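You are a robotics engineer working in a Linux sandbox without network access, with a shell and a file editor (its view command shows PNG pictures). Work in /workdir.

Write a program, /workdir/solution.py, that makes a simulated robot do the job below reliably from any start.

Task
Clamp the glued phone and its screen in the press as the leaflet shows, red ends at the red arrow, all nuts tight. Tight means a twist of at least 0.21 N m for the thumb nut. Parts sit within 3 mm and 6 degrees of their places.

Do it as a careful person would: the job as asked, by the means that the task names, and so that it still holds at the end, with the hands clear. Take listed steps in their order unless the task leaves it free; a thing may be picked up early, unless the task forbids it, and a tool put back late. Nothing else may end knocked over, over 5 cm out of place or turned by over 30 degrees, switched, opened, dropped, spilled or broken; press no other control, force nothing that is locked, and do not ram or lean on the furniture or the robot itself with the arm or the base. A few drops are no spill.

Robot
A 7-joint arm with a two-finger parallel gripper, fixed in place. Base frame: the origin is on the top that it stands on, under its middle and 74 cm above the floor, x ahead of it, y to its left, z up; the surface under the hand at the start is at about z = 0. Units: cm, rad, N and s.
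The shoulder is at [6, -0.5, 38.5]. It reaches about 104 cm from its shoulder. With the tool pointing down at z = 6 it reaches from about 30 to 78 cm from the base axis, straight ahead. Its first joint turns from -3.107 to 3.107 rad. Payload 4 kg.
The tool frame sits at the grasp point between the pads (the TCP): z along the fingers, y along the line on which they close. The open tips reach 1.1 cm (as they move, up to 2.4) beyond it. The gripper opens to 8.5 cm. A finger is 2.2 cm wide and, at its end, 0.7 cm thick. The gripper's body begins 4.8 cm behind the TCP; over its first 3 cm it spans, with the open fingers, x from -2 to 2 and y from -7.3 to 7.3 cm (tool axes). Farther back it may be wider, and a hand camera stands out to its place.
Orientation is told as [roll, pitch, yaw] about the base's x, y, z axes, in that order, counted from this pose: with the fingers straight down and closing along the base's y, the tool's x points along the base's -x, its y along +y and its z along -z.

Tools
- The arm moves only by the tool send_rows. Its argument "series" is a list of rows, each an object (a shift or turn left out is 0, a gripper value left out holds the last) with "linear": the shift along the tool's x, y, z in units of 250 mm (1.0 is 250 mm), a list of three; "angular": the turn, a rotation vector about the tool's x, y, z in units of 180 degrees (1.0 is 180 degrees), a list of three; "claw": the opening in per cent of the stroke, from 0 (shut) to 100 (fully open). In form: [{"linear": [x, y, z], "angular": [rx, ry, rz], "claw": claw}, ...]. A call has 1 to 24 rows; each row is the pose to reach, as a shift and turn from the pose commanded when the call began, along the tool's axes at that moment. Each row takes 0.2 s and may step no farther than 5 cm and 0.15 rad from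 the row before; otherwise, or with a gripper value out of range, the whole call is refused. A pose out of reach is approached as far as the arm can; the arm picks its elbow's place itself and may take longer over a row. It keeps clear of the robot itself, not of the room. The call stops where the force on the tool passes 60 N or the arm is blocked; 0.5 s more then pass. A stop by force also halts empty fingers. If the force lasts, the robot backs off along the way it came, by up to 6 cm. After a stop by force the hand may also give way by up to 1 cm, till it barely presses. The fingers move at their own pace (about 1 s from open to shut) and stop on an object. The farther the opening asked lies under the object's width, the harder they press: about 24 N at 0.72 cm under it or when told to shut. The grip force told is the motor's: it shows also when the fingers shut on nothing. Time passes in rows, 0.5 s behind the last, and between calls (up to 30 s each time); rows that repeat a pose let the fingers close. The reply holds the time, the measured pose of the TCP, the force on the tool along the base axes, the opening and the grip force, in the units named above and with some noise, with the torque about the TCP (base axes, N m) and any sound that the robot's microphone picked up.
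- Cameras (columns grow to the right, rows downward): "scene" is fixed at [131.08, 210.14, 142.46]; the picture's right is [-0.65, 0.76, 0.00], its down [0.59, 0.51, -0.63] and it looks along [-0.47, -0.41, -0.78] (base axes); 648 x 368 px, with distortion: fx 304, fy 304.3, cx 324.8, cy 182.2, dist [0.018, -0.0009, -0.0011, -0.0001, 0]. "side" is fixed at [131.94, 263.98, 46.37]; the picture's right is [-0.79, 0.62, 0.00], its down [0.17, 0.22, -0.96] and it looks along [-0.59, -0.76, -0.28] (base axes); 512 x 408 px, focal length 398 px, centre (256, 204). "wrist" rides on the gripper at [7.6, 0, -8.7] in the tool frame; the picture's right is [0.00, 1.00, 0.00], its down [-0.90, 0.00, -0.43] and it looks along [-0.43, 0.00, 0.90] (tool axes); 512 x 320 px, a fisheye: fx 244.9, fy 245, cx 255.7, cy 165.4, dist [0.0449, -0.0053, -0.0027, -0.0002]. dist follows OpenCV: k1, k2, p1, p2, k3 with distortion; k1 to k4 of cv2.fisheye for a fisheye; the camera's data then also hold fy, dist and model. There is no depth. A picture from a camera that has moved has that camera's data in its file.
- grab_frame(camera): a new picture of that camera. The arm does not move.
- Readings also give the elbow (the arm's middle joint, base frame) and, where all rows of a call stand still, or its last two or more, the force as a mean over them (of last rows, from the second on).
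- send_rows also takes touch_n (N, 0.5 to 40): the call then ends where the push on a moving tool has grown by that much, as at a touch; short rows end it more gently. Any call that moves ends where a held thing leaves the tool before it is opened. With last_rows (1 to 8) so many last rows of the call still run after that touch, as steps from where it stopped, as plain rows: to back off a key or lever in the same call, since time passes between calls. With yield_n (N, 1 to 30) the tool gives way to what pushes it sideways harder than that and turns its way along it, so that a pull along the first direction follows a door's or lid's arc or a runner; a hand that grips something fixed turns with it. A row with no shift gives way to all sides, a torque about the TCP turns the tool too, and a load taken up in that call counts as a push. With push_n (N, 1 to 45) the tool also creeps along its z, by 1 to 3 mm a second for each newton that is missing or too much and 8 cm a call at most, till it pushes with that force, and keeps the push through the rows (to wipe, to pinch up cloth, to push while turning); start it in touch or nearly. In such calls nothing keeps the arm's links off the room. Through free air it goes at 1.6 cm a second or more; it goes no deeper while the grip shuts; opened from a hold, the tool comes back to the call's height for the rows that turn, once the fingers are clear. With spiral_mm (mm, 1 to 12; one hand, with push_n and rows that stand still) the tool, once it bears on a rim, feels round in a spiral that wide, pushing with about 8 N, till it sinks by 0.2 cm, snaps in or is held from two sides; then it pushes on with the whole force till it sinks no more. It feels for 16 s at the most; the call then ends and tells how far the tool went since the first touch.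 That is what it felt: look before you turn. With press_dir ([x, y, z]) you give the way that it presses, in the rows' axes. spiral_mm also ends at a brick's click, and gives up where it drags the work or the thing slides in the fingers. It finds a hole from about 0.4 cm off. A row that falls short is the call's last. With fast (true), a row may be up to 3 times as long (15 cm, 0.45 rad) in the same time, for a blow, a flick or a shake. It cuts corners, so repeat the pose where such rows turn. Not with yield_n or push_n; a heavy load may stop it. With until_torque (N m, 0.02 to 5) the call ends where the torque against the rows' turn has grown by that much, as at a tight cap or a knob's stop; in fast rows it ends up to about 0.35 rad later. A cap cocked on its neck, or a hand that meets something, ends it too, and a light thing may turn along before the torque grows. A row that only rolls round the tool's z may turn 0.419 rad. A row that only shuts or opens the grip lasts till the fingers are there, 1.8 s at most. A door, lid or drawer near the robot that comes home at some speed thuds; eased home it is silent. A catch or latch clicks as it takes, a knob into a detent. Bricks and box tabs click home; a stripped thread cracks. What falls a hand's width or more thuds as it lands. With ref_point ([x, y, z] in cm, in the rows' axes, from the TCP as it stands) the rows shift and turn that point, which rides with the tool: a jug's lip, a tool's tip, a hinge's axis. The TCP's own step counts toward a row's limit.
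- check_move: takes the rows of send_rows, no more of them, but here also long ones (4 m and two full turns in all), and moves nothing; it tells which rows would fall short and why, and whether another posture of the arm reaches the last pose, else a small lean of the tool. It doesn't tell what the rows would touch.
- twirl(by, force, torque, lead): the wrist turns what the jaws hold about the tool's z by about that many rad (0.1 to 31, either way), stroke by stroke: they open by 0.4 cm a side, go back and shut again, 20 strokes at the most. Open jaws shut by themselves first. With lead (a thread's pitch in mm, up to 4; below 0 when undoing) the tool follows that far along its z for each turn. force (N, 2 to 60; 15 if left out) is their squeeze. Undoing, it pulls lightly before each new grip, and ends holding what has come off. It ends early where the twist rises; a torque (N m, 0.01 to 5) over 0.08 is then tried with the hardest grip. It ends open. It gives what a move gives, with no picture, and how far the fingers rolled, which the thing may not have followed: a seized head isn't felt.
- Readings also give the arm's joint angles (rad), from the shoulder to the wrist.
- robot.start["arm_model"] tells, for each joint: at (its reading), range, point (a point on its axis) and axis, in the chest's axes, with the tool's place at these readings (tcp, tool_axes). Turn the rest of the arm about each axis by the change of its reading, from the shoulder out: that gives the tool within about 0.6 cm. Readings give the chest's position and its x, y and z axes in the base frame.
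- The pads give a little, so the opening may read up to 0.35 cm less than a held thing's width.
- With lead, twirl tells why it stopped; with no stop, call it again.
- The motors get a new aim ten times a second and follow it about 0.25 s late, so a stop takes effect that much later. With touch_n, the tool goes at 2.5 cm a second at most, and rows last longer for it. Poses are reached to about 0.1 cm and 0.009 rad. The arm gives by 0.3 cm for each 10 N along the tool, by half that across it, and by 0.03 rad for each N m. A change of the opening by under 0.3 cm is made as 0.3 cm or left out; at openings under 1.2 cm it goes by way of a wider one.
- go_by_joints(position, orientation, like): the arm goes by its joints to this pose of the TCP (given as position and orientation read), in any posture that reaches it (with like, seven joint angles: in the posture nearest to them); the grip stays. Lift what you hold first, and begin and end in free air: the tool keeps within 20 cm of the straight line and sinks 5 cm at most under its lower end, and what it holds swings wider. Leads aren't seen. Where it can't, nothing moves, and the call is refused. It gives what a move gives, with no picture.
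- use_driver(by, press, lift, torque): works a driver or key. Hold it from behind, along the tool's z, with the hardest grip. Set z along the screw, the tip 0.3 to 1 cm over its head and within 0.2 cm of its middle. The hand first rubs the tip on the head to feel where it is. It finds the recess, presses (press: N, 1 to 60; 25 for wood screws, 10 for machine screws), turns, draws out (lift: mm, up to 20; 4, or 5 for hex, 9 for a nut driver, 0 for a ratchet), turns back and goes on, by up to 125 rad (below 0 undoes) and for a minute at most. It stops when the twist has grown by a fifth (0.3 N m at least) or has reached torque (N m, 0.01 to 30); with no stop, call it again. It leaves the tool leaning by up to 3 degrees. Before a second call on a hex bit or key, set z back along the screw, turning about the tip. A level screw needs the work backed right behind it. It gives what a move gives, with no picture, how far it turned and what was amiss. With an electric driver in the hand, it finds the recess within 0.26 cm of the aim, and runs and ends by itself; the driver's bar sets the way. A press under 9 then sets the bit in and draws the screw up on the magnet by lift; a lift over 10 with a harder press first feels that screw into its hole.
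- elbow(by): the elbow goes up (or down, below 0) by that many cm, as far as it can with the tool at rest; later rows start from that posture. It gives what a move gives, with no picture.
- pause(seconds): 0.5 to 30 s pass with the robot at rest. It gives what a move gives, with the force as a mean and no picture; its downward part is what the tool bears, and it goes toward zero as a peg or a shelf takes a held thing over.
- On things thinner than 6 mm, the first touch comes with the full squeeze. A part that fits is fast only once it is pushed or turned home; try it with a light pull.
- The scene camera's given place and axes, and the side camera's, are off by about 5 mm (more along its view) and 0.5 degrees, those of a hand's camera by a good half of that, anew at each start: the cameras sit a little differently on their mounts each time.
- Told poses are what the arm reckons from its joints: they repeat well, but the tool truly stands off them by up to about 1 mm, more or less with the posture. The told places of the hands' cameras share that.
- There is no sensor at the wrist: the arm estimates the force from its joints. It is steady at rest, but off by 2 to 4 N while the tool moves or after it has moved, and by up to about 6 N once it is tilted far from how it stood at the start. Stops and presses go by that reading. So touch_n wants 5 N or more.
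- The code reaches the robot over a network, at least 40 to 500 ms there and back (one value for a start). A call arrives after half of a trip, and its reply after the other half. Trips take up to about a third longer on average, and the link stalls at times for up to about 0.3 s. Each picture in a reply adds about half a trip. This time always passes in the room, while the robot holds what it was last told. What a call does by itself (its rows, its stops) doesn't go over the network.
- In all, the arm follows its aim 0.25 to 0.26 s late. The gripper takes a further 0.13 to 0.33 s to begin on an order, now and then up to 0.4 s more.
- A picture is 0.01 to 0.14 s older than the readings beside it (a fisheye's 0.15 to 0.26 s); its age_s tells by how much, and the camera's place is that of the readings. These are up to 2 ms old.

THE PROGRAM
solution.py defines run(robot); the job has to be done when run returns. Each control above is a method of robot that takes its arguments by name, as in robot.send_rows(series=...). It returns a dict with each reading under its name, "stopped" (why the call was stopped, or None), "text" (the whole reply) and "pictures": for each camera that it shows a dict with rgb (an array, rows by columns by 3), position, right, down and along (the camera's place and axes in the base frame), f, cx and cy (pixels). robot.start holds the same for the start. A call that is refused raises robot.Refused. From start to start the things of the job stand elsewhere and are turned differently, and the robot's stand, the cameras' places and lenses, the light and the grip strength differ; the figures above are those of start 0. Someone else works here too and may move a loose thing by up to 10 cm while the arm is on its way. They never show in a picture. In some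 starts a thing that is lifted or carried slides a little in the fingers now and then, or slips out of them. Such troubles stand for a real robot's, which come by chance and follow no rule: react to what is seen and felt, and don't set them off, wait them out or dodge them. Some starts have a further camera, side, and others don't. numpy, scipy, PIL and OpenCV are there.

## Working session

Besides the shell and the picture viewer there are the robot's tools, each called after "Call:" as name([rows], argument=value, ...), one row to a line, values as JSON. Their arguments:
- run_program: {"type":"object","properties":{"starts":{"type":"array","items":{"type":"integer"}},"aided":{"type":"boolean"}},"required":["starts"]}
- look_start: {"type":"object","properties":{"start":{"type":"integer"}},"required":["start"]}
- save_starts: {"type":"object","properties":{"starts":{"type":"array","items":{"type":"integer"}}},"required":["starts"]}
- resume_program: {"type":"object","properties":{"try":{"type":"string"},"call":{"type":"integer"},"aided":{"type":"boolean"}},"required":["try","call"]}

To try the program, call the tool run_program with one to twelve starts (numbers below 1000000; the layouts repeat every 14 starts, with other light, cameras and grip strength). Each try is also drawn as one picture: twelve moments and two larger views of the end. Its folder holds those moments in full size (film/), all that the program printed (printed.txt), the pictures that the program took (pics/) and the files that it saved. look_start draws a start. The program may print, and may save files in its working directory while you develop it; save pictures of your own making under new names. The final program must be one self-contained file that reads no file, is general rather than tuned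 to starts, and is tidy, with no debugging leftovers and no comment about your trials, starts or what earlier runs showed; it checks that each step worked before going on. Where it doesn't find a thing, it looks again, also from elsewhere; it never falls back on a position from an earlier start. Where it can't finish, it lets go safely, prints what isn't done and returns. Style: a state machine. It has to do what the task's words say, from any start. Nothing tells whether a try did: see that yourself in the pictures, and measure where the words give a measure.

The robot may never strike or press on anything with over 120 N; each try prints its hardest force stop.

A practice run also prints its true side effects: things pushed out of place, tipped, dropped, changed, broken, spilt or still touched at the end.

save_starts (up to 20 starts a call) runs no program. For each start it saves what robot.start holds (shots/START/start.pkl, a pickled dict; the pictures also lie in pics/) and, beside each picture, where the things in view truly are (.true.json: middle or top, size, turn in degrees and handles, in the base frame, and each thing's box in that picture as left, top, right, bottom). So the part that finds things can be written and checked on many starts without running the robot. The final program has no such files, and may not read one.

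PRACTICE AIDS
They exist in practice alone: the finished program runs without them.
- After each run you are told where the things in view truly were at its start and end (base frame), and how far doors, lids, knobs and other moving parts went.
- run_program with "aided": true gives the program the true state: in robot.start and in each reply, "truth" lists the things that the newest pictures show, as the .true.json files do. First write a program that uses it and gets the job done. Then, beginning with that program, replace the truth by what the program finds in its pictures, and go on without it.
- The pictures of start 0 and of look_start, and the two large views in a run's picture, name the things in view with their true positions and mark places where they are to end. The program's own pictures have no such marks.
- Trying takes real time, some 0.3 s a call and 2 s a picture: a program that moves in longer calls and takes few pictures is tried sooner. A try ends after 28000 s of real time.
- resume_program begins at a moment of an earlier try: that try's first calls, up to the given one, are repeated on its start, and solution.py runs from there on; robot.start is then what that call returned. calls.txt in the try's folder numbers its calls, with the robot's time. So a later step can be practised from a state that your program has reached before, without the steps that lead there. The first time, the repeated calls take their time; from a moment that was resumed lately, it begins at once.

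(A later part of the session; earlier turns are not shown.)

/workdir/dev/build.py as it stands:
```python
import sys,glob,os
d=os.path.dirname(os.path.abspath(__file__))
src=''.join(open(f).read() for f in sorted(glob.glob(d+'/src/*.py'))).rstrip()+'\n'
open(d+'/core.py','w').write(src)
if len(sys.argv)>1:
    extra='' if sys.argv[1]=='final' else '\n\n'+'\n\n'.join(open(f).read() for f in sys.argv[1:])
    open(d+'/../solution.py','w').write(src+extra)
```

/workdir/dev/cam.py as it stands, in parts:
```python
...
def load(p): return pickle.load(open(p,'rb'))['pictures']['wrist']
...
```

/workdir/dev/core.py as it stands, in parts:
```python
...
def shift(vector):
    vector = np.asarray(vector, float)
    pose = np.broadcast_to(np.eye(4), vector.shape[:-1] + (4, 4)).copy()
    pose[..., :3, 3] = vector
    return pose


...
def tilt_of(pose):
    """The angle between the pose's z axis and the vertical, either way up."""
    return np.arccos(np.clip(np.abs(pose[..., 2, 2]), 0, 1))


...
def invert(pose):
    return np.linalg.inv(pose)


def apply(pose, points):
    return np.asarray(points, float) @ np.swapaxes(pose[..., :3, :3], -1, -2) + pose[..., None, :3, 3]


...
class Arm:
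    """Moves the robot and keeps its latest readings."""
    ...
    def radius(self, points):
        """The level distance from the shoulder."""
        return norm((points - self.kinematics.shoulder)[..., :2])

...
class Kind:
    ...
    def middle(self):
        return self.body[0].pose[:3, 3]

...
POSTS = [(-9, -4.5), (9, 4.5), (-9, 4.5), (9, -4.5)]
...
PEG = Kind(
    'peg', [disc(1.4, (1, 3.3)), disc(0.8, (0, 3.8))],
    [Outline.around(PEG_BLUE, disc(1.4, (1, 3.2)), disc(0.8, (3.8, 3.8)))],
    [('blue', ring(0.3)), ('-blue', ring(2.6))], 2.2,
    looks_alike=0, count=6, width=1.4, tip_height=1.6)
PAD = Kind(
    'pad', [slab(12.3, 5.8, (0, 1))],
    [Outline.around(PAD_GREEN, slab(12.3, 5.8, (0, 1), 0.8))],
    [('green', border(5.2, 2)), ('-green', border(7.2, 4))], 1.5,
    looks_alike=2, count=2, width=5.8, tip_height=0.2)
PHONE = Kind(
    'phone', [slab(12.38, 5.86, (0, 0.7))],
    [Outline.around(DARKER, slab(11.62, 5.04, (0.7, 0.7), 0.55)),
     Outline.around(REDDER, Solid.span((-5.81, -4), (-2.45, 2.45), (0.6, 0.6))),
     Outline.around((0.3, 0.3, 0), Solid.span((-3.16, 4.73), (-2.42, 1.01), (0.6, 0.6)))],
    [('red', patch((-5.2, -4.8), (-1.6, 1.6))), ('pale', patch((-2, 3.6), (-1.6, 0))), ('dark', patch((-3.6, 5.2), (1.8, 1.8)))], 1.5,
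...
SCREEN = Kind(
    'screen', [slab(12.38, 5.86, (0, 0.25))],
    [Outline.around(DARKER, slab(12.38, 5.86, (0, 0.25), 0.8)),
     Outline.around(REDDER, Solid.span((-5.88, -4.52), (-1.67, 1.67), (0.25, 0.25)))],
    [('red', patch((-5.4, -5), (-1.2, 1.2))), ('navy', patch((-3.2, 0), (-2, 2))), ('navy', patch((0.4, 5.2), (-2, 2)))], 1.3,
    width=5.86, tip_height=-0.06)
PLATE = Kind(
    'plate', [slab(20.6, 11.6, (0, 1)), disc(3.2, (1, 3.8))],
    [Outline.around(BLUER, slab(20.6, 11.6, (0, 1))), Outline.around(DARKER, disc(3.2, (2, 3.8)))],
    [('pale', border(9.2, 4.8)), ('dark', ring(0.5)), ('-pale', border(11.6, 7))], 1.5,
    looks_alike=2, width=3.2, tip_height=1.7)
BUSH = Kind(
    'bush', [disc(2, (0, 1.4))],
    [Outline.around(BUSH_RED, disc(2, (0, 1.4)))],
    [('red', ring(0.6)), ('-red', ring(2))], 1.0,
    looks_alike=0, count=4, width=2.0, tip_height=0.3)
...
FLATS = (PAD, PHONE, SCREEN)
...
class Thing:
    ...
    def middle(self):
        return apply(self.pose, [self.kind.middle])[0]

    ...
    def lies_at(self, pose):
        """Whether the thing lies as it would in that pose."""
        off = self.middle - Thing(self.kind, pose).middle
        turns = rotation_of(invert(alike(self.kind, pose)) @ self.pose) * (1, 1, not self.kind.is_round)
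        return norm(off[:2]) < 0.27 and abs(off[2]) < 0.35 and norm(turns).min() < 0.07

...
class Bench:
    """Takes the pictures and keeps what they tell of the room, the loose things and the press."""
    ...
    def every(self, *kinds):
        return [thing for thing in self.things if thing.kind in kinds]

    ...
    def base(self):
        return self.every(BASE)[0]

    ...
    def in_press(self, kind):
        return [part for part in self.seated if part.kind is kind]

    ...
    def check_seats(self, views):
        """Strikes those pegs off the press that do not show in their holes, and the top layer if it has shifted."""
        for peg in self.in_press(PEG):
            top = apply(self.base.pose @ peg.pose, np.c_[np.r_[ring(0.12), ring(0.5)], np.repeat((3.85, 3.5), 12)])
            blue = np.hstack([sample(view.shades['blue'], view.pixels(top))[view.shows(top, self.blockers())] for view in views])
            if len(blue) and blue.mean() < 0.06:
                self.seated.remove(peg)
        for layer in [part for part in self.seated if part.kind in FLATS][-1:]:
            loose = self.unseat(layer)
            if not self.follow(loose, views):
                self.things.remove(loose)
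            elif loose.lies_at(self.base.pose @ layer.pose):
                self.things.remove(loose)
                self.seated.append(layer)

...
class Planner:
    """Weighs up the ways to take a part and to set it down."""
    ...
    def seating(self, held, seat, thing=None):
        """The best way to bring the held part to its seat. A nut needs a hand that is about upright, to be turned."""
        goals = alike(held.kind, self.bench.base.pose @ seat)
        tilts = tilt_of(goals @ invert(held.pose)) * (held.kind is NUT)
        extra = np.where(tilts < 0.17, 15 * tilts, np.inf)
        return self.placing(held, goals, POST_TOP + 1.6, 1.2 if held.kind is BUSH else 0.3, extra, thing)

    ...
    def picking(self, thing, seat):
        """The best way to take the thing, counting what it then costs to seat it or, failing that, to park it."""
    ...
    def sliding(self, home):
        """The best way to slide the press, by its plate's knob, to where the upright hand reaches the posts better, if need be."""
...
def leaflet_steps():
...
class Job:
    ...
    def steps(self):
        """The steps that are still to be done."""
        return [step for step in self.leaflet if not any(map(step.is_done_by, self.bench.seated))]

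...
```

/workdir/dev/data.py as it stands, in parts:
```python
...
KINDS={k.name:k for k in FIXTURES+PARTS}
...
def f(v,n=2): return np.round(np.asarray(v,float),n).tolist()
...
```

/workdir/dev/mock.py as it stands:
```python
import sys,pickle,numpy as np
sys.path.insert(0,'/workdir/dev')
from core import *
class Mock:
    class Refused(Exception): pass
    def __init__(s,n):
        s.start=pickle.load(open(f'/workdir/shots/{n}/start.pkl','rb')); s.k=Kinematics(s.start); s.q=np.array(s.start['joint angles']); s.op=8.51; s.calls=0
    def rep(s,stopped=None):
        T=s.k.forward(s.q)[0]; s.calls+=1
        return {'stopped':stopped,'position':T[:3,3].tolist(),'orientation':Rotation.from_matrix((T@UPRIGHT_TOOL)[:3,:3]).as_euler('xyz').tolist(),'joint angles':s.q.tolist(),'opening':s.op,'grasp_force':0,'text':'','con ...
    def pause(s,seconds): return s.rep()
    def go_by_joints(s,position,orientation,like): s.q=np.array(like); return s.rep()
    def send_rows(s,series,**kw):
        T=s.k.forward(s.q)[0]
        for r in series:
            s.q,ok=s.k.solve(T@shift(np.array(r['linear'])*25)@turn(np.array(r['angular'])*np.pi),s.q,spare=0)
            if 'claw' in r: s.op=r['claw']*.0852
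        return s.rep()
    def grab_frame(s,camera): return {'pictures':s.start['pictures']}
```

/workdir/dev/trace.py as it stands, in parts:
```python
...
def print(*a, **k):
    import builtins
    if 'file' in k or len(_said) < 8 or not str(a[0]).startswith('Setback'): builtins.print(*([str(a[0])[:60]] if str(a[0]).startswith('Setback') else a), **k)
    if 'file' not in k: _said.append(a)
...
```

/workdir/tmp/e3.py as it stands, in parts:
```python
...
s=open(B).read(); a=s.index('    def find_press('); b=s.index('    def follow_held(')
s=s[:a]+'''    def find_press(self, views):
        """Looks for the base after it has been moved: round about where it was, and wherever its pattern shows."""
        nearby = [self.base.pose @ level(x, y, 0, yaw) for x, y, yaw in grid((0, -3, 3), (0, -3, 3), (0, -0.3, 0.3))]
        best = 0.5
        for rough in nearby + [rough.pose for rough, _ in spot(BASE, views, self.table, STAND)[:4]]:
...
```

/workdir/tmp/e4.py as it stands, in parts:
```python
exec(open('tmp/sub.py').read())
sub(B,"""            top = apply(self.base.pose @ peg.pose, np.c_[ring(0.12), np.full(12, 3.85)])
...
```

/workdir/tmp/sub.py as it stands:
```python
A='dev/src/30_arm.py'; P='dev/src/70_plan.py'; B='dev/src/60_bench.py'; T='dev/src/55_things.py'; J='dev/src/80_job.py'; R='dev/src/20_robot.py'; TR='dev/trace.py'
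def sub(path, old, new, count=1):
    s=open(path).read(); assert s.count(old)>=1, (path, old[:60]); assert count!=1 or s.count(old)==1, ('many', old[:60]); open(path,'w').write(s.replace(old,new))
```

```bash
cd /workdir && cat > tmp/p7.py <<'EOF'
from data import *
from mock import Mock
import time
K=KINDS
for n in eval(sys.argv[1]):
    arm=Arm(Mock(n)); b=Bench(arm); b.table,b.walls,th=pickle.load(open(f'/workdir/tmp/bench{n}.pkl','rb')); b.things=[Thing(K[k],p) for k,p in th]; pl=Planner(arm,b); steps=leaflet_steps()
    t=min(b.every(PEG),key=lambda t:abs(np.hypot(t.pose[0,3]-6,t.pose[1,3])-48)); b.things=[x for x in b.things if x.kind not in (PEG,PAD,PHONE,SCREEN) or x is t]
    for top in (7,10):
      out=[]
      for miss in range(6):
        b.seated=[Thing(s.kind,s.seat) for i,s in enumerate(steps[:top]) if i!=miss]; t0=time.time()
        m=pl.picking(t,steps[miss].seat); held=Thing(PEG,invert(m.tool)@t.pose); s=pl.seating(held,steps[miss].seat,t)
        out.append(f'{m.cost:.1f}/{s.cost:.1f} l{np.degrees(tilt_of(m.tool)):.0f} x{held.middle[0]:.1f} ({time.time()-t0:.0f}s)')
      print('L',n,top,'; '.join(out),flush=True)
    b.seated=[Thing(s.kind,s.seat) for s in steps[:15]]; b.things=[x for x in b.things if x.kind not in (PEG,PLATE,BUSH)]
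    home=b.base.middle
    for _ in range(3):
        m=pl.sliding(home); radii=arm.radius(apply(b.base.pose,np.c_[POSTS,np.zeros(4)]))
        print('   radii',f(radii,1),'slide',m and f(m.pull,1))
        if not m: break
        b.base.pose=shift(m.pull)@b.base.pose
EOF
timeout 570 ./py tmp/p7.py "[0,4,5]" > tmp/o1.txt 2>&1 & timeout 570 ./py tmp/p7.py "[6,7,9]" > tmp/o2.txt 2>&1; wait; cat tmp/o1.txt tmp/o2.txt
```

```text
L 0 7 3.9/2.7 l36 x1.2 (5s); 3.8/3.3 l24 x1.1 (5s); 3.0/2.4 l24 x-0.2 (5s); 3.2/2.6 l24 x-0.2 (6s); 3.4/2.9 l24 x-0.2 (5s); 3.0/2.4 l24 x-0.2 (5s)
L 0 10 10.0/inf l0 x0.7 (6s); 10.0/inf l0 x0.7 (7s); 10.0/inf l0 x0.7 (6s); 10.0/inf l0 x0.7 (7s); 9.9/5.9 l60 x-0.3 (6s); 10.0/inf l0 x0.7 (7s)
   radii [53.7, 37.3, 46.6, 45.9] slide Move(cost=inf, tool=None, way=None, joints=None, opening=0.0, pull=None, presses=False)
L 4 7 10.1/inf l12 x-0.5 (5s); 3.8/3.3 l24 x1.1 (4s); 3.9/3.4 l24 x1.1 (5s); 3.0/2.4 l24 x-0.2 (4s); 3.2/2.6 l24 x-0.2 (4s); 3.2/2.6 l24 x-0.2 (4s)
L 4 10 10.1/inf l12 x-0.5 (5s); 10.1/inf l12 x-0.5 (4s); 10.1/inf l12 x-0.5 (5s); 9.7/6.0 l60 x-0.3 (5s); 9.7/5.9 l60 x-0.3 (5s); 10.1/inf l12 x-0.5 (5s)
   radii [39.0, 24.8, 41.1, 21.2] slide [2.1, 3.6, 0.0]
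   radii [43.1, 28.1, 44.9, 25.2] slide Move(cost=inf, tool=None, way=None, joints=None, opening=0.0, pull=None, presses=False)
L 5 7 3.8/3.3 l24 x1.1 (5s); 4.0/3.5 l24 x1.1 (6s); 3.2/2.6 l24 x-0.2 (5s); 3.0/2.4 l24 x-0.2 (6s); 3.0/2.4 l24 x-0.2 (6s); 3.7/3.2 l24 x1.1 (6s)
L 5 10 10.1/inf l12 x0.9 (6s); 10.1/inf l12 x0.9 (6s); 10.1/inf l12 x0.9 (6s); 9.9/6.1 l60 x-0.3 (7s); 9.9/6.1 l60 x-0.3 (7s); 10.1/inf l12 x0.9 (7s)
   radii [23.1, 42.5, 30.3, 37.7] slide [3.4, 0.9, 0.0]
   radii [26.6, 46.0, 33.8, 41.0] slide Move(cost=inf, tool=None, way=None, joints=None, opening=0.0, pull=None, presses=False)
L 6 7 4.1/3.5 l24 x1.1 (7s); 3.9/3.3 l24 x1.1 (6s); 3.7/3.2 l24 x1.1 (6s); 3.0/2.4 l24 x-0.2 (6s); 3.0/2.4 l24 x-0.2 (6s); 3.2/2.6 l24 x-0.2 (6s)
L 6 10 10.1/inf l12 x0.9 (10s); 10.1/inf l12 x0.9 (8s); 10.1/inf l12 x0.9 (10s); 9.9/6.1 l60 x-0.3 (9s); 9.9/6.0 l60 x-0.3 (9s); 9.9/6.1 l60 x-0.3 (8s)
   radii [37.2, 28.4, 41.5, 21.7] slide [3.0, -3.0, 0.0]
   radii [39.8, 32.3, 44.6, 25.2] slide Move(cost=inf, tool=None, way=None, joints=None, opening=0.0, pull=None, presses=False)
L 7 7 3.9/2.7 l36 x1.2 (5s); 3.9/3.4 l24 x1.1 (4s); 3.7/3.2 l24 x1.1 (4s); 3.0/2.4 l24 x-0.2 (4s); 3.0/2.4 l24 x-0.2 (5s); 3.7/3.2 l24 x1.1 (4s)
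L 7 10 10.1/inf l12 x-0.5 (6s); 10.1/inf l12 x-0.5 (6s); 10.1/inf l12 x-0.5 (6s); 10.1/inf l12 x-0.5 (6s); 10.1/inf l12 x-0.5 (6s); 10.1/inf l12 x-0.5 (6s)
   radii [35.9, 33.0, 42.1, 24.6] slide [2.1, 0.0, 0.0]
   radii [37.5, 35.1, 43.9, 26.6] slide Move(cost=inf, tool=None, way=None, joints=None, opening=0.0, pull=None, presses=False)
L 9 7 3.8/3.3 l24 x1.1 (6s); 3.9/2.7 l36 x1.2 (6s); 3.4/2.6 l24 x-0.2 (6s); 3.2/2.4 l24 x-0.2 (6s); 3.2/2.4 l24 x-0.2 (5s); 3.5/2.8 l24 x-0.2 (6s)
L 9 10 10.1/inf l0 x-0.7 (6s); 10.1/inf l0 x-0.7 (6s); 10.1/inf l0 x-0.7 (6s); 10.1/inf l0 x-0.7 (6s); 10.1/inf l0 x-0.7 (6s); 10.1/inf l0 x-0.7 (8s)
   radii [37.7, 55.0, 45.9, 48.3] slide Move(cost=inf, tool=None, way=None, joints=None, opening=0.0, pull=None, presses=False)
```

```bash
cd /workdir && sed -i 's/for top in (7,10)/for top in (8,9)/' tmp/p7.py && (timeout 570 ./py tmp/p7.py "[0,4]" > tmp/o1.txt 2>&1 & timeout 570 ./py tmp/p7.py "[6,9]" > tmp/o2.txt 2>&1; wait; cat tmp/o1.txt tmp/o2.txt | grep -v radii)
```

```text
L 0 8 4.0/3.5 l24 x1.1 (5s); 3.8/3.3 l24 x1.1 (6s); 4.4/3.9 l24 x1.1 (6s); 4.2/3.7 l24 x1.1 (5s); 4.2/3.7 l24 x1.1 (5s); 4.4/3.9 l24 x1.1 (5s)
L 0 9 4.0/3.5 l24 x1.1 (6s); 3.8/3.3 l24 x1.1 (5s); 7.1/5.0 l48 x0.2 (5s); 7.1/5.0 l48 x0.2 (6s); 7.1/5.0 l48 x0.2 (6s); 7.2/5.1 l48 x0.2 (6s)
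L 4 8 10.1/inf l12 x-0.5 (4s); 3.8/3.3 l24 x1.1 (4s); 4.4/3.9 l24 x1.1 (5s); 4.4/3.9 l24 x1.1 (4s); 4.4/3.9 l24 x1.1 (5s); 4.4/3.9 l24 x1.1 (5s)
L 4 9 10.1/inf l12 x-0.5 (6s); 3.8/3.3 l24 x1.1 (4s); 7.1/4.9 l48 x0.2 (5s); 7.1/4.9 l48 x0.2 (5s); 7.1/4.9 l48 x0.2 (4s); 7.1/5.0 l48 x0.2 (4s)
L 6 8 4.1/3.5 l24 x1.1 (7s); 3.9/3.3 l24 x1.1 (7s); 4.2/3.7 l24 x1.1 (7s); 5.0/4.3 l24 x-1.1 (7s); 4.4/3.9 l24 x1.1 (7s); 4.2/3.7 l24 x1.1 (7s)
L 6 9 4.1/3.5 l24 x1.1 (8s); 3.9/3.3 l24 x1.1 (7s); 7.1/4.9 l48 x0.2 (8s); 7.1/4.9 l48 x0.2 (7s); 7.1/4.9 l48 x0.2 (8s); 7.1/5.0 l48 x0.2 (7s)
L 9 8 3.8/3.3 l24 x1.1 (7s); 4.0/3.5 l24 x1.1 (7s); 4.2/3.7 l24 x1.1 (6s); 4.4/3.9 l24 x1.1 (7s); 4.4/3.9 l24 x1.1 (6s); 4.2/3.7 l24 x1.1 (6s)
L 9 9 3.8/3.3 l24 x1.1 (7s); 4.0/3.5 l24 x1.1 (7s); 8.2/5.0 l48 x0.2 (8s); 8.2/5.0 l48 x0.2 (7s); 8.3/5.0 l48 x0.2 (7s); 8.2/4.9 l48 x0.2 (6s)
```

```bash
cd /workdir && cat > tmp/e5.py <<'EOF'
exec(open('tmp/sub.py').read())
sub(B,'''        """Strikes those pegs off the press that do not show in their holes, and the top layer if it has shifted."""
''','''        """Strikes those pegs off the press that do not show in their holes, and the top layer if it has shifted.

        The upper pad has to come off for a missing peg too, as it leaves the fingers no room.
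        """
''')
sub(B,'''        for layer in [part for part in self.seated if part.kind in FLATS][-1:]:
''','''        in_the_way = len(self.in_press(PEG)) < PEG.count and len(self.in_press(PAD)) == PAD.count
        for layer in [part for part in self.seated if part.kind in FLATS][-1:]:
''')
sub(B,"elif loose.lies_at(self.base.pose @ layer.pose):","elif loose.lies_at(self.base.pose @ layer.pose) and not in_the_way:")
EOF
python3 tmp/e5.py && python3 dev/build.py dev/trace.py
```

```text
(no output)
```

Call:
run_program(starts=[42,43,44,46,47,48,49,50,51,52,53,54], aided=true)

```text
start 42: the program ran to its end; ended at 2981 s after 954 calls; force stops 0; side effects: none; picture: runs/023_start42/film.png
truly, at the start (base frame, cm): press base middle [42.2, 27.0, 4.1], turned 155.0 degrees; silicone pad middle [77.2, 18.4, 0.5], turned -71.0 degrees; glued phone middle [63.9, 40.1, 1.6], turned -144.0 degrees; new screen middle [76.4, 49.1, 1.3], turned -144.0 degrees; silicone pad middle [59.8, 8.4, 0.5], turned -173.0 degrees; clear press plate middle [44.6, -15.0, 1.9], turned -143.0 degrees; stop peg middle [27.4, -3.6, 1.9], turned -179.0 degrees; stop peg middle [58.7, -7.5, 1.9], turned -164.0 degrees; stop peg middle [32.8, 19.2, 1.9], turned -171.0 degrees; stop peg middle [61.5, 21.9, 1.9], turned -136.0 degrees; stop peg middle [73.2, 8.9, 1.9], turned -46.0 degrees; stop peg middle [32.6, -7.8, 1.9], turned 136.0 degrees; spring bush middle [31.5, -24.8, 0.7], turned 8.0 degrees; spring bush middle [28.7, 10.7, 0.7], turned -165.0 degrees; spring bush middle [21.4, -2.2, 0.7], turned 137.0 degrees; spring bush middle [28.8, -15.8, 0.7], turned -162.0 degrees
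truly, at the end (base frame, cm): press base middle [42.1, 27.0, 4.1], turned 155.0 degrees; silicone pad middle [42.1, 27.2, 3.9], turned 156.0 degrees; glued phone middle [42.3, 27.1, 2.8], turned 156.0 degrees; new screen middle [42.1, 27.1, 3.2], turned 155.0 degrees; silicone pad middle [42.1, 27.1, 1.9], turned 153.0 degrees; clear press plate middle [42.1, 27.0, 6.3], turned -25.0 degrees; stop peg middle [44.2, 21.9, 2.3], turned 98.0 degrees; stop peg middle [48.5, 24.1, 2.3], turned 141.0 degrees; stop peg middle [47.4, 28.8, 2.3], turned -60.0 degrees; stop peg middle [35.8, 29.9, 2.3], turned -101.0 degrees; stop peg middle [37.0, 25.3, 2.3], turned -161.0 degrees; stop peg middle [40.1, 32.1, 2.3], turned -129.0 degrees; spring bush middle [48.4, 19.2, 6.1], turned -23.0 degrees; spring bush middle [35.8, 34.9, 6.1], turned -114.0 degrees; spring bush middle [32.1, 26.8, 6.1], turned -126.0 degrees; thumb nut middle [35.8, 34.9, 7.5], turned 162.0 degrees
Setback: stopped in row 11: the held thing left the tool; th
Setback: stopped in row 10: the held thing left the tool; th
Setback: the plate does not go down to its seat.
Done: the press is assembled and all four nuts are tight.

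start 43: the program ran to its end; ended at 2680 s after 918 calls; force stops 0; side effects: none; picture: runs/023_start43/film.png
truly, at the start (base frame, cm): press base middle [47.6, 22.7, 4.1], turned -135.0 degrees; silicone pad middle [77.2, 49.1, 1.4], turned -36.0 degrees; glued phone middle [54.4, 51.7, 1.6], turned -149.0 degrees; new screen middle [67.7, 59.5, 1.3], turned -149.0 degrees; silicone pad middle [64.0, 37.3, 1.1], turned -100.0 degrees; clear press plate middle [35.2, -11.5, 1.9], turned -39.0 degrees; stop peg middle [37.2, 42.0, 1.9], turned 144.0 degrees; stop peg middle [36.0, 28.2, 1.9], turned -3.0 degrees; stop peg middle [40.4, 31.3, 1.9], turned 126.0 degrees; stop peg middle [35.9, 2.8, 1.9], turned 49.0 degrees; stop peg middle [15.2, 8.2, 1.9], turned -96.0 degrees; spring bush middle [32.3, 34.5, 0.7], turned -113.0 degrees; spring bush middle [26.4, 19.6, 0.7], turned -129.0 degrees; spring bush middle [56.4, 5.4, 0.7], turned 132.0 degrees; spring bush middle [23.9, 1.3, 0.7], turned 22.0 degrees; thumb nut middle [69.8, 16.2, 0.8], turned 85.0 degrees
truly, at the end (base frame, cm): press base middle [47.6, 22.7, 4.1], turned -135.0 degrees; silicone pad middle [47.5, 22.6, 3.9], turned -136.0 degrees; glued phone middle [47.7, 22.7, 2.8], turned -135.0 degrees; new screen middle [47.7, 22.6, 3.2], turned -136.0 degrees; silicone pad middle [47.6, 22.7, 1.9], turned -136.0 degrees; clear press plate middle [47.6, 22.8, 6.3], turned 45.0 degrees; stop peg middle [42.6, 17.8, 2.3], turned 69.0 degrees; stop peg middle [47.4, 17.2, 2.3], turned -50.0 degrees; stop peg middle [47.9, 28.1, 2.3], turned 116.0 degrees; stop peg middle [52.6, 27.6, 2.3], turned -130.0 degrees; stop peg middle [53.1, 22.9, 2.3], turned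 -102.0 degrees; stop peg middle [42.1, 22.6, 2.3], turned 158.0 degrees; spring bush middle [50.9, 32.2, 6.1], turned -11.0 degrees; spring bush middle [57.2, 25.8, 6.1], turned 109.0 degrees; spring bush middle [44.3, 13.2, 6.1], turned -83.0 degrees; thumb nut middle [38.0, 19.6, 7.5], turned -128.0 degrees
Setback: the fingers missed the screen.
Setback: the bush is not where it was.
Done: the press is assembled and all four nuts are tight.

start 44: the program ran to its end; ended at 2693 s after 905 calls; force stops 0; side effects: none; picture: runs/023_start44/film.png
truly, at the start (base frame, cm): press base middle [53.4, 17.1, 4.1], turned -133.0 degrees; silicone pad middle [81.6, 19.8, 0.5], turned 63.0 degrees; glued phone middle [64.7, 38.3, 1.6], turned -148.0 degrees; new screen middle [91.0, 42.0, 0.9], turned 53.0 degrees; silicone pad middle [69.4, 30.7, 1.7], turned -148.0 degrees; clear press plate middle [28.3, -19.1, 1.9], turned -130.0 degrees; stop peg middle [48.6, 26.5, 1.9], turned -142.0 degrees; stop peg middle [25.8, -1.4, 1.9], turned -145.0 degrees; stop peg middle [64.7, -0.6, 1.9], turned 50.0 degrees; stop peg middle [55.6, 4.7, 1.9], turned 124.0 degrees; stop peg middle [44.0, -12.0, 1.9], turned 77.0 degrees; stop peg middle [45.6, 0.5, 1.9], turned 163.0 degrees; spring bush middle [67.9, 1.2, 0.7], turned -127.0 degrees; spring bush middle [39.0, 16.7, 0.7], turned 30.0 degrees; spring bush middle [53.1, -9.9, 0.7], turned -106.0 degrees; thumb nut middle [71.9, 14.8, 0.8], turned 114.0 degrees
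truly, at the end (base frame, cm): press base middle [53.4, 17.1, 4.1], turned -134.0 degrees; silicone pad middle [53.4, 17.2, 3.9], turned -133.0 degrees; glued phone middle [53.5, 17.2, 2.8], turned -134.0 degrees; new screen middle [53.4, 17.2, 3.2], turned -134.0 degrees; silicone pad middle [53.5, 17.2, 1.9], turned -133.0 degrees; clear press plate middle [53.4, 17.2, 6.3], turned -133.0 degrees; stop peg middle [48.6, 12.1, 2.3], turned 38.0 degrees; stop peg middle [47.9, 16.8, 2.3], turned 172.0 degrees; stop peg middle [58.9, 17.5, 2.3], turned -98.0 degrees; stop peg middle [53.4, 22.6, 2.3], turned -176.0 degrees; stop peg middle [53.4, 11.6, 2.3], turned 148.0 degrees; spring bush middle [56.3, 26.8, 6.0], turned -94.0 degrees; thumb nut middle [43.9, 13.7, 7.5], turned -174.0 degrees; thumb nut middle [50.5, 7.5, 7.5], turned 40.0 degrees; thumb nut middle [56.3, 26.8, 7.5], turned 171.0 degrees; stop stand middle [36.1, 2.1, 0.8], turned -135.0 degrees
Setback: the base is not to be seen.
Setback: the base is not to be seen.
Setback: the base is not to be seen.
Setback: the base is not to be seen.
Done: the press is assembled and all four nuts are tight.

start 46: the program ran to its end; ended at 3426 s after 1101 calls; force stops 0; side effects: none; picture: runs/023_start46/film.png
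truly, at the start (base frame, cm): press base middle [31.2, 18.4, 4.1], turned -127.0 degrees; silicone pad middle [-3.9, 47.0, 0.5], turned 62.0 degrees; glued phone middle [10.7, 23.5, 1.6], turned 0.0 degrees; new screen middle [-4.7, 23.6, 1.3], turned 0.0 degrees; silicone pad middle [10.8, 39.7, 1.2], turned -54.0 degrees; clear press plate middle [69.6, 43.3, 1.9], turned -28.0 degrees; stop peg middle [77.3, 24.3, 1.9], turned -154.0 degrees; stop peg middle [43.1, 41.3, 1.9], turned -154.0 degrees; stop peg middle [36.1, 46.4, 1.9], turned 106.0 degrees; spring bush middle [54.1, 0.8, 0.7], turned -39.0 degrees; spring bush middle [51.4, 32.0, 0.7], turned 133.0 degrees; spring bush middle [67.5, 24.6, 0.7], turned 36.0 degrees; spring bush middle [62.7, 26.6, 0.7], turned -37.0 degrees; thumb nut middle [17.4, 46.2, 0.8], turned -46.0 degrees; thumb nut middle [27.9, 37.1, 0.8], turned 161.0 degrees; thumb nut middle [23.2, 46.8, 0.8], turned -58.0 degrees
truly, at the end (base frame, cm): press base middle [33.6, 22.2, 4.1], turned -126.0 degrees; silicone pad middle [33.6, 22.2, 1.9], turned 53.0 degrees; glued phone middle [33.7, 22.0, 2.8], turned -126.0 degrees; new screen middle [33.8, 22.1, 3.2], turned -126.0 degrees; silicone pad middle [33.7, 21.9, 3.9], turned -126.0 degrees; clear press plate middle [33.7, 22.2, 6.3], turned -126.0 degrees; stop peg middle [28.3, 21.1, 2.3], turned 65.0 degrees; stop peg middle [33.0, 27.5, 2.3], turned 155.0 degrees; stop peg middle [39.0, 23.1, 2.3], turned -115.0 degrees; stop peg middle [29.5, 16.5, 2.3], turned -138.0 degrees; stop peg middle [34.3, 16.7, 2.3], turned 65.0 degrees; stop peg middle [37.8, 27.8, 2.3], turned -70.0 degrees; spring bush middle [31.9, 12.2, 6.1], turned 111.0 degrees; spring bush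 middle [24.7, 17.6, 6.1], turned 12.0 degrees; thumb nut middle [35.3, 32.1, 7.5], turned 56.0 degrees; thumb nut middle [24.7, 17.6, 7.5], turned 80.0 degrees
Done: the press is assembled and all four nuts are tight.

start 47: the program ran to its end; ended at 2581 s after 970 calls; force stops 0; side effects: none; picture: runs/023_start47/film.png
truly, at the start (base frame, cm): press base middle [38.2, 5.4, 4.1], turned -32.0 degrees; silicone pad middle [58.9, 22.8, 1.7], turned 42.0 degrees; glued phone middle [41.1, 29.0, 1.0], turned -28.0 degrees; new screen middle [58.8, 36.3, 1.3], turned -130.0 degrees; silicone pad middle [70.6, 11.6, 0.5], turned 163.0 degrees; clear press plate middle [25.8, -31.9, 1.9], turned -143.0 degrees; stop peg middle [33.7, -13.8, 1.9], turned 69.0 degrees; stop peg middle [13.9, -6.8, 1.9], turned 38.0 degrees; stop peg middle [16.0, -26.9, 1.9], turned -174.0 degrees; stop peg middle [20.3, 8.0, 1.9], turned 67.0 degrees; stop peg middle [12.2, -32.1, 1.9], turned -46.0 degrees; stop peg middle [49.5, -16.7, 1.9], turned -15.0 degrees; spring bush middle [38.3, -11.3, 0.7], turned -110.0 degrees; spring bush middle [39.2, -25.0, 0.7], turned -38.0 degrees; spring bush middle [7.9, -14.4, 0.7], turned 30.0 degrees; thumb nut middle [52.7, -3.6, 0.8], turned 115.0 degrees
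truly, at the end (base frame, cm): press base middle [41.3, 6.4, 4.1], turned -27.0 degrees; silicone pad middle [41.3, 6.5, 1.9], turned -28.0 degrees; glued phone middle [41.3, 6.4, 2.8], turned -28.0 degrees; new screen middle [41.3, 6.4, 3.2], turned -27.0 degrees; silicone pad middle [41.3, 6.3, 3.9], turned -27.0 degrees; clear press plate middle [41.4, 6.5, 6.3], turned -27.0 degrees; stop peg middle [36.0, 4.9, 2.3], turned -17.0 degrees; stop peg middle [43.1, 1.3, 2.3], turned 65.0 degrees; stop peg middle [46.5, 7.9, 2.3], turned 104.0 degrees; stop peg middle [39.4, 11.6, 2.3], turned -4.0 degrees; stop peg middle [47.5, 3.2, 2.3], turned -148.0 degrees; stop peg middle [35.0, 9.6, 2.3], turned 4.0 degrees; spring bush middle [51.4, 6.3, 6.1], turned 39.0 degrees; spring bush middle [47.2, -1.7, 6.1], turned -165.0 degrees; thumb nut middle [31.2, 6.6, 7.5], turned -89.0 degrees; thumb nut middle [35.3, 14.6, 7.5], turned -12.0 degrees
Setback: the held thing left the tool; the commanded pose is
Done: the press is assembled and all four nuts are tight.

start 48: the program ran to its end; ended at 2718 s after 958 calls; force stops 0; side effects: none; picture: runs/023_start48/film.png
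truly, at the start (base frame, cm): press base middle [37.5, -2.0, 4.1], turned -148.0 degrees; silicone pad middle [22.9, 32.1, 1.4], turned 8.0 degrees; glued phone middle [22.4, 11.3, 1.6], turned -51.0 degrees; new screen middle [12.7, 23.2, 1.3], turned -51.0 degrees; silicone pad middle [36.7, 23.7, 0.8], turned -164.0 degrees; clear press plate middle [70.7, -12.5, 1.9], turned -50.0 degrees; stop peg middle [51.5, -7.4, 1.9], turned 123.0 degrees; stop peg middle [29.3, -20.9, 1.9], turned -1.0 degrees; stop peg middle [43.5, -15.7, 1.9], turned -10.0 degrees; stop peg middle [45.0, -32.3, 1.9], turned -9.0 degrees; stop peg middle [42.6, -22.7, 1.9], turned 56.0 degrees; stop peg middle [34.3, -19.6, 1.9], turned -5.0 degrees; spring bush middle [63.3, -27.3, 0.7], turned -73.0 degrees; spring bush middle [67.9, -36.6, 0.7], turned 65.0 degrees; spring bush middle [59.8, -15.5, 0.7], turned 42.0 degrees; spring bush middle [66.4, -31.9, 0.7], turned -170.0 degrees
truly, at the end (base frame, cm): press base middle [39.9, -4.8, 4.1], turned -145.0 degrees; silicone pad middle [39.9, -4.6, 3.9], turned 35.0 degrees; glued phone middle [39.9, -4.8, 2.8], turned -145.0 degrees; new screen middle [40.0, -4.6, 3.2], turned -144.0 degrees; silicone pad middle [40.0, -4.8, 1.9], turned -145.0 degrees; clear press plate middle [40.0, -4.8, 6.3], turned -145.0 degrees; stop peg middle [45.7, -0.7, 2.3], turned 24.0 degrees; stop peg middle [34.5, -4.0, 2.3], turned -36.0 degrees; stop peg middle [38.8, -10.1, 2.3], turned 92.0 degrees; stop peg middle [34.2, -8.7, 2.3], turned 69.0 degrees; stop peg middle [41.0, 0.6, 2.3], turned -178.0 degrees; stop peg middle [45.4, -5.5, 2.3], turned 30.0 degrees; spring bush middle [44.7, 4.0, 6.1], turned -43.0 degrees; thumb nut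 middle [35.1, -13.6, 7.5], turned 162.0 degrees; thumb nut middle [49.9, -3.3, 7.5], turned -96.0 degrees; thumb nut middle [30.0, -6.2, 7.5], turned 171.0 degrees
Done: the press is assembled and all four nuts are tight.

start 49: the program ran to its end; ended at 2749 s after 885 calls; force stops 0; side effects: none; picture: runs/023_start49/film.png
truly, at the start (base frame, cm): press base middle [35.9, 13.9, 4.1], turned -100.0 degrees; silicone pad middle [-1.2, 40.9, 1.3], turned 99.0 degrees; glued phone middle [13.7, 32.1, 1.6], turned -79.0 degrees; new screen middle [-11.8, 35.8, 1.0], turned -21.0 degrees; silicone pad middle [45.7, 45.8, 0.5], turned -162.0 degrees; clear press plate middle [68.2, 35.4, 1.9], turned -2.0 degrees; stop peg middle [28.5, 32.2, 1.9], turned 153.0 degrees; stop peg middle [37.4, 31.4, 1.9], turned -73.0 degrees; stop peg middle [41.8, 38.3, 1.9], turned 174.0 degrees; stop peg middle [24.4, 35.3, 1.9], turned -40.0 degrees; stop peg middle [47.1, 15.7, 1.9], turned -122.0 degrees; spring bush middle [71.6, 22.5, 0.7], turned 63.0 degrees; spring bush middle [54.7, 13.6, 0.7], turned -7.0 degrees; spring bush middle [77.8, 3.0, 0.7], turned -170.0 degrees; spring bush middle [47.2, 26.4, 0.7], turned 113.0 degrees; thumb nut middle [23.4, 47.4, 0.8], turned 33.0 degrees
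truly, at the end (base frame, cm): press base middle [37.5, 14.8, 4.1], turned -100.0 degrees; silicone pad middle [37.5, 14.8, 1.9], turned -100.0 degrees; glued phone middle [37.5, 14.9, 2.8], turned -100.0 degrees; new screen middle [37.4, 14.7, 3.2], turned -100.0 degrees; silicone pad middle [37.5, 14.8, 3.9], turned -100.0 degrees; clear press plate middle [37.6, 14.8, 6.3], turned 80.0 degrees; stop peg middle [41.9, 18.1, 2.3], turned 99.0 degrees; stop peg middle [38.7, 21.7, 2.3], turned -156.0 degrees; stop peg middle [33.1, 11.5, 2.3], turned -21.0 degrees; stop peg middle [34.5, 19.4, 2.3], turned -136.0 degrees; stop peg middle [40.5, 10.1, 2.3], turned -93.0 degrees; stop peg middle [36.3, 7.9, 2.3], turned 108.0 degrees; spring bush middle [40.4, 5.1, 6.1], turned -124.0 degrees; spring bush middle [31.5, 6.7, 6.1], turned -180.0 degrees; thumb nut middle [40.4, 5.1, 7.5], turned 97.0 degrees; thumb nut middle [34.6, 24.4, 7.5], turned 63.0 degrees
Done: the press is assembled and all four nuts are tight.

start 50: the program ran to its end; ended at 1362 s after 771 calls; force stops 0; side effects: none; picture: runs/023_start50/film.png
truly, at the start (base frame, cm): press base middle [30.7, 28.5, 4.1], turned 2.0 degrees; silicone pad middle [23.6, 1.5, 0.5], turned 113.0 degrees; glued phone middle [6.1, 25.0, 1.6], turned -7.0 degrees; new screen middle [-12.1, 33.2, 1.3], turned -6.0 degrees; silicone pad middle [-0.8, 42.6, 1.1], turned 83.0 degrees; clear press plate middle [71.8, 45.8, 1.9], turned -165.0 degrees; stop peg middle [74.1, 18.6, 1.9], turned 146.0 degrees; stop peg middle [51.2, 41.6, 1.9], turned 67.0 degrees; stop peg middle [21.5, 13.5, 1.9], turned -73.0 degrees; stop peg middle [73.9, 32.4, 1.9], turned 107.0 degrees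; stop peg middle [35.2, 17.4, 1.9], turned 166.0 degrees; spring bush middle [54.4, 0.4, 0.7], turned -51.0 degrees; spring bush middle [55.1, 43.7, 0.7], turned -58.0 degrees; spring bush middle [68.8, 17.2, 0.7], turned -147.0 degrees; thumb nut middle [19.7, 42.5, 0.8], turned 86.0 degrees; thumb nut middle [27.8, 40.7, 0.8], turned -179.0 degrees
truly, at the end (base frame, cm): press base middle [30.7, 28.5, 4.1], turned 2.0 degrees; silicone pad middle [36.5, 14.8, 0.5], turned -180.0 degrees; glued phone middle [30.7, 28.5, 2.8], turned 2.0 degrees; new screen middle [30.7, 28.5, 3.3], turned 2.0 degrees; silicone pad middle [30.8, 28.5, 1.9], turned 2.0 degrees; clear press plate middle [71.8, 45.8, 1.9], turned -165.0 degrees; stop peg middle [34.7, 32.4, 2.3], turned 69.0 degrees; stop peg middle [26.9, 24.6, 2.3], turned 58.0 degrees; stop peg middle [23.7, 28.2, 2.3], turned 146.0 degrees; stop peg middle [34.9, 24.9, 2.3], turned -161.0 degrees; stop peg middle [26.7, 32.1, 2.3], turned -26.0 degrees; stop peg middle [37.8, 28.8, 2.3], turned -162.0 degrees; thumb nut middle [19.7, 42.5, 0.8], turned 86.0 degrees; thumb nut middle [27.8, 40.7, 0.8], turned -179.0 degrees; thumb nut middle [46.1, 35.6, 0.8], turned 21.0 degrees; thumb nut middle [31.0, 46.1, 0.8], turned 136.0 degrees
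Not done: putting in a pad, putting in a plate, putting in a bush, putting in a bush, putting in a bush, putting in a bush, putting in a nut, putting in a nut, putting in a nut, putting in a nut, tightening the nuts, the final check.

start 51: the program ran to its end; ended at 2493 s after 923 calls; force stops 0; side effects: none; picture: runs/023_start51/film.png
truly, at the start (base frame, cm): press base middle [41.7, 29.1, 4.1], turned -17.0 degrees; silicone pad middle [81.9, 40.0, 1.4], turned 104.0 degrees; glued phone middle [60.5, 34.1, 1.2], turned -60.0 degrees; new screen middle [76.1, 52.4, 1.3], turned -151.0 degrees; silicone pad middle [63.0, -2.9, 0.5], turned -127.0 degrees; clear press plate middle [42.0, -12.6, 1.9], turned -135.0 degrees; stop peg middle [34.4, 14.2, 1.9], turned 49.0 degrees; stop peg middle [51.3, 13.0, 1.9], turned 115.0 degrees; stop peg middle [56.5, -12.5, 1.9], turned 84.0 degrees; stop peg middle [51.8, -15.4, 1.9], turned 1.0 degrees; stop peg middle [19.6, 12.5, 1.9], turned 67.0 degrees; stop peg middle [24.0, 10.9, 1.9], turned -51.0 degrees; spring bush middle [27.5, -22.2, 0.7], turned 120.0 degrees; spring bush middle [29.4, -6.5, 0.7], turned -172.0 degrees; spring bush middle [54.5, 10.5, 0.7], turned 3.0 degrees; spring bush middle [17.4, -0.5, 0.7], turned 150.0 degrees
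truly, at the end (base frame, cm): press base middle [41.7, 29.1, 4.1], turned -17.0 degrees; silicone pad middle [41.7, 29.0, 3.9], turned -17.0 degrees; glued phone middle [41.6, 29.2, 2.8], turned -17.0 degrees; new screen middle [41.8, 29.1, 3.2], turned -17.0 degrees; silicone pad middle [41.7, 29.2, 1.9], turned 162.0 degrees; clear press plate middle [41.8, 29.2, 6.3], turned -17.0 degrees; stop peg middle [46.6, 31.5, 2.3], turned -3.0 degrees; stop peg middle [48.4, 27.0, 2.3], turned 68.0 degrees; stop peg middle [36.7, 26.7, 2.3], turned 7.0 degrees; stop peg middle [35.0, 31.2, 2.3], turned 165.0 degrees; stop peg middle [44.3, 24.3, 2.3], turned 4.0 degrees; stop peg middle [38.9, 33.9, 2.3], turned 96.0 degrees; spring bush middle [51.7, 30.7, 6.1], turned 133.0 degrees; spring bush middle [31.8, 27.5, 6.1], turned 1.0 degrees; spring bush middle [48.9, 22.2, 6.1], turned 104.0 degrees; thumb nut middle [34.4, 36.1, 7.5], turned 138.0 degrees
Setback: the held thing left the tool; the commanded pose is
Setback: the bush is not where it was.
Done: the press is assembled and all four nuts are tight.

start 52: the program ran to its end; ended at 2937 s after 989 calls; force stops 0; side effects: none; picture: runs/023_start52/film.png
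truly, at the start (base frame, cm): press base middle [31.6, 25.9, 4.1], turned 3.0 degrees; silicone pad middle [-15.8, 46.8, 1.2], turned 151.0 degrees; glued phone middle [15.9, 11.9, 0.4], turned 5.0 degrees; new screen middle [-9.1, 31.9, 1.3], turned -9.0 degrees; silicone pad middle [3.9, 45.7, 1.2], turned -97.0 degrees; clear press plate middle [60.5, 39.1, 1.9], turned 7.0 degrees; stop peg middle [51.9, 5.7, 1.9], turned -117.0 degrees; stop peg middle [32.6, 38.2, 1.9], turned -78.0 degrees; stop peg middle [25.9, 7.3, 1.9], turned -165.0 degrees; stop peg middle [44.0, 6.5, 1.9], turned 19.0 degrees; spring bush middle [42.2, 10.7, 0.7], turned 75.0 degrees; spring bush middle [71.2, 15.7, 0.7], turned 86.0 degrees; spring bush middle [72.0, 27.1, 0.7], turned -140.0 degrees; spring bush middle [77.5, 32.9, 0.7], turned 30.0 degrees; thumb nut middle [25.9, 40.7, 0.8], turned 56.0 degrees; thumb nut middle [20.2, 46.0, 0.8], turned 177.0 degrees
truly, at the end (base frame, cm): press base middle [31.5, 25.9, 4.1], turned 3.0 degrees; silicone pad middle [31.6, 25.8, 3.9], turned -176.0 degrees; glued phone middle [31.4, 25.9, 2.8], turned 3.0 degrees; new screen middle [31.6, 25.9, 3.2], turned 3.0 degrees; silicone pad middle [31.6, 25.9, 1.9], turned -177.0 degrees; clear press plate middle [31.6, 26.0, 6.3], turned -177.0 degrees; stop peg middle [27.3, 29.4, 2.3], turned 86.0 degrees; stop peg middle [38.5, 26.2, 2.3], turned -41.0 degrees; stop peg middle [24.5, 25.5, 2.3], turned -76.0 degrees; stop peg middle [27.7, 21.9, 2.3], turned 127.0 degrees; stop peg middle [35.7, 22.4, 2.3], turned 140.0 degrees; stop peg middle [35.3, 29.8, 2.3], turned 39.0 degrees; spring bush middle [22.8, 20.9, 6.1], turned 48.0 degrees; spring bush middle [22.3, 29.8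, 6.0], turned 149.0 degrees; spring bush middle [40.7, 21.9, 6.1], turned -43.0 degrees; thumb nut middle [40.3, 30.9, 7.5], turned -146.0 degrees
Setback: the peg has left the fingers.
Setback: the held thing left the tool; the commanded pose is
Setback: the pad is not where it was.
Done: the press is assembled and all four nuts are tight.

start 53: the program ran to its end; ended at 2587 s after 938 calls; force stops 0; side effects: none; picture: runs/023_start53/film.png
truly, at the start (base frame, cm): press base middle [49.4, 15.6, 4.1], turned -139.0 degrees; silicone pad middle [95.3, 27.7, 1.2], turned 142.0 degrees; glued phone middle [56.0, 38.4, 0.4], turned 23.0 degrees; new screen middle [85.3, 40.1, 1.3], turned -146.0 degrees; silicone pad middle [70.3, 25.2, 1.7], turned 125.0 degrees; clear press plate middle [37.7, -23.6, 1.9], turned 51.0 degrees; stop peg middle [65.2, 4.7, 1.9], turned -15.0 degrees; stop peg middle [27.3, -18.6, 1.9], turned 68.0 degrees; stop peg middle [67.5, 1.9, 1.9], turned 18.0 degrees; stop peg middle [37.9, 18.5, 1.9], turned 98.0 degrees; stop peg middle [43.9, -9.7, 1.9], turned 40.0 degrees; stop peg middle [24.7, -21.2, 1.9], turned -102.0 degrees; spring bush middle [29.2, 18.1, 0.7], turned -43.0 degrees; spring bush middle [55.4, -10.8, 0.7], turned -51.0 degrees; spring bush middle [24.8, -3.4, 0.7], turned 83.0 degrees; spring bush middle [17.5, -4.6, 0.7], turned -179.0 degrees
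truly, at the end (base frame, cm): press base middle [49.4, 15.6, 4.1], turned -139.0 degrees; silicone pad middle [49.4, 15.6, 3.9], turned 41.0 degrees; glued phone middle [49.4, 15.7, 2.8], turned -139.0 degrees; new screen middle [49.3, 15.6, 3.2], turned -139.0 degrees; silicone pad middle [49.5, 15.6, 1.9], turned -139.0 degrees; clear press plate middle [49.5, 15.6, 6.3], turned 42.0 degrees; stop peg middle [50.0, 21.1, 2.3], turned -124.0 degrees; stop peg middle [54.9, 15.5, 2.3], turned -116.0 degrees; stop peg middle [48.9, 10.2, 2.3], turned -68.0 degrees; stop peg middle [44.2, 11.0, 2.3], turned -12.0 degrees; stop peg middle [54.7, 20.2, 2.3], turned -143.0 degrees; stop peg middle [43.9, 15.8, 2.3], turned -166.0 degrees; spring bush middle [53.2, 24.9, 6.1], turned 139.0 degrees; spring bush middle [59.2, 18.2, 6.1], turned -27.0 degrees; thumb nut middle [59.2, 18.2, 7.5], turned -88.0 degrees; thumb nut middle [39.7, 13.0, 7.5], turned 40.0 degrees
Setback: the peg does not go down to its seat.
Done: the press is assembled and all four nuts are tight.

start 54: the program ran to its end; ended at 2664 s after 840 calls; force stops 0; side effects: none; picture: runs/023_start54/film.png
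truly, at the start (base frame, cm): press base middle [48.8, -10.6, 4.1], turned -45.0 degrees; silicone pad middle [42.8, 20.1, 0.5], turned 118.0 degrees; glued phone middle [35.1, 10.7, 1.6], turned 139.0 degrees; new screen middle [20.2, 19.8, 1.3], turned 135.0 degrees; silicone pad middle [22.3, -16.9, 0.5], turned -42.0 degrees; clear press plate middle [82.7, -27.5, 1.9], turned 122.0 degrees; stop peg middle [62.0, -6.3, 1.9], turned 71.0 degrees; stop peg middle [40.1, -17.2, 1.9], turned -53.0 degrees; stop peg middle [63.4, -9.7, 1.9], turned 107.0 degrees; stop peg middle [77.4, -12.0, 1.9], turned 44.0 degrees; stop peg middle [84.4, -46.2, 1.9], turned -82.0 degrees; stop peg middle [55.0, -43.9, 1.9], turned 82.0 degrees; spring bush middle [73.4, -43.5, 0.7], turned 136.0 degrees; spring bush middle [61.0, -57.2, 0.7], turned -33.0 degrees; spring bush middle [59.5, -46.8, 0.7], turned -106.0 degrees; thumb nut middle [51.4, 11.4, 0.8], turned -157.0 degrees
truly, at the end (base frame, cm): press base middle [48.8, -10.6, 4.1], turned -45.0 degrees; silicone pad middle [48.8, -10.6, 1.9], turned -45.0 degrees; glued phone middle [48.8, -10.6, 2.8], turned -45.0 degrees; new screen middle [48.9, -10.7, 3.2], turned -45.0 degrees; silicone pad middle [48.9, -10.7, 3.9], turned -45.0 degrees; clear press plate middle [48.9, -10.6, 6.3], turned -45.0 degrees; stop peg middle [43.9, -5.6, 2.3], turned 10.0 degrees; stop peg middle [53.7, -15.6, 2.3], turned -110.0 degrees; stop peg middle [43.3, -10.4, 2.3], turned 16.0 degrees; stop peg middle [48.7, -5.1, 2.3], turned -1.0 degrees; stop peg middle [49.0, -16.1, 2.3], turned -127.0 degrees; stop peg middle [54.3, -10.8, 2.3], turned -7.0 degrees; thumb nut middle [39.3, -7.4, 7.5], turned -8.0 degrees;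 thumb nut middle [58.3, -13.8, 7.5], turned -38.0 degrees; thumb nut middle [45.6, -1.1, 7.5], turned -45.0 degrees; thumb nut middle [52.0, -20.2, 7.5], turned -134.0 degrees
Done: the press is assembled and all four nuts are tight.
```

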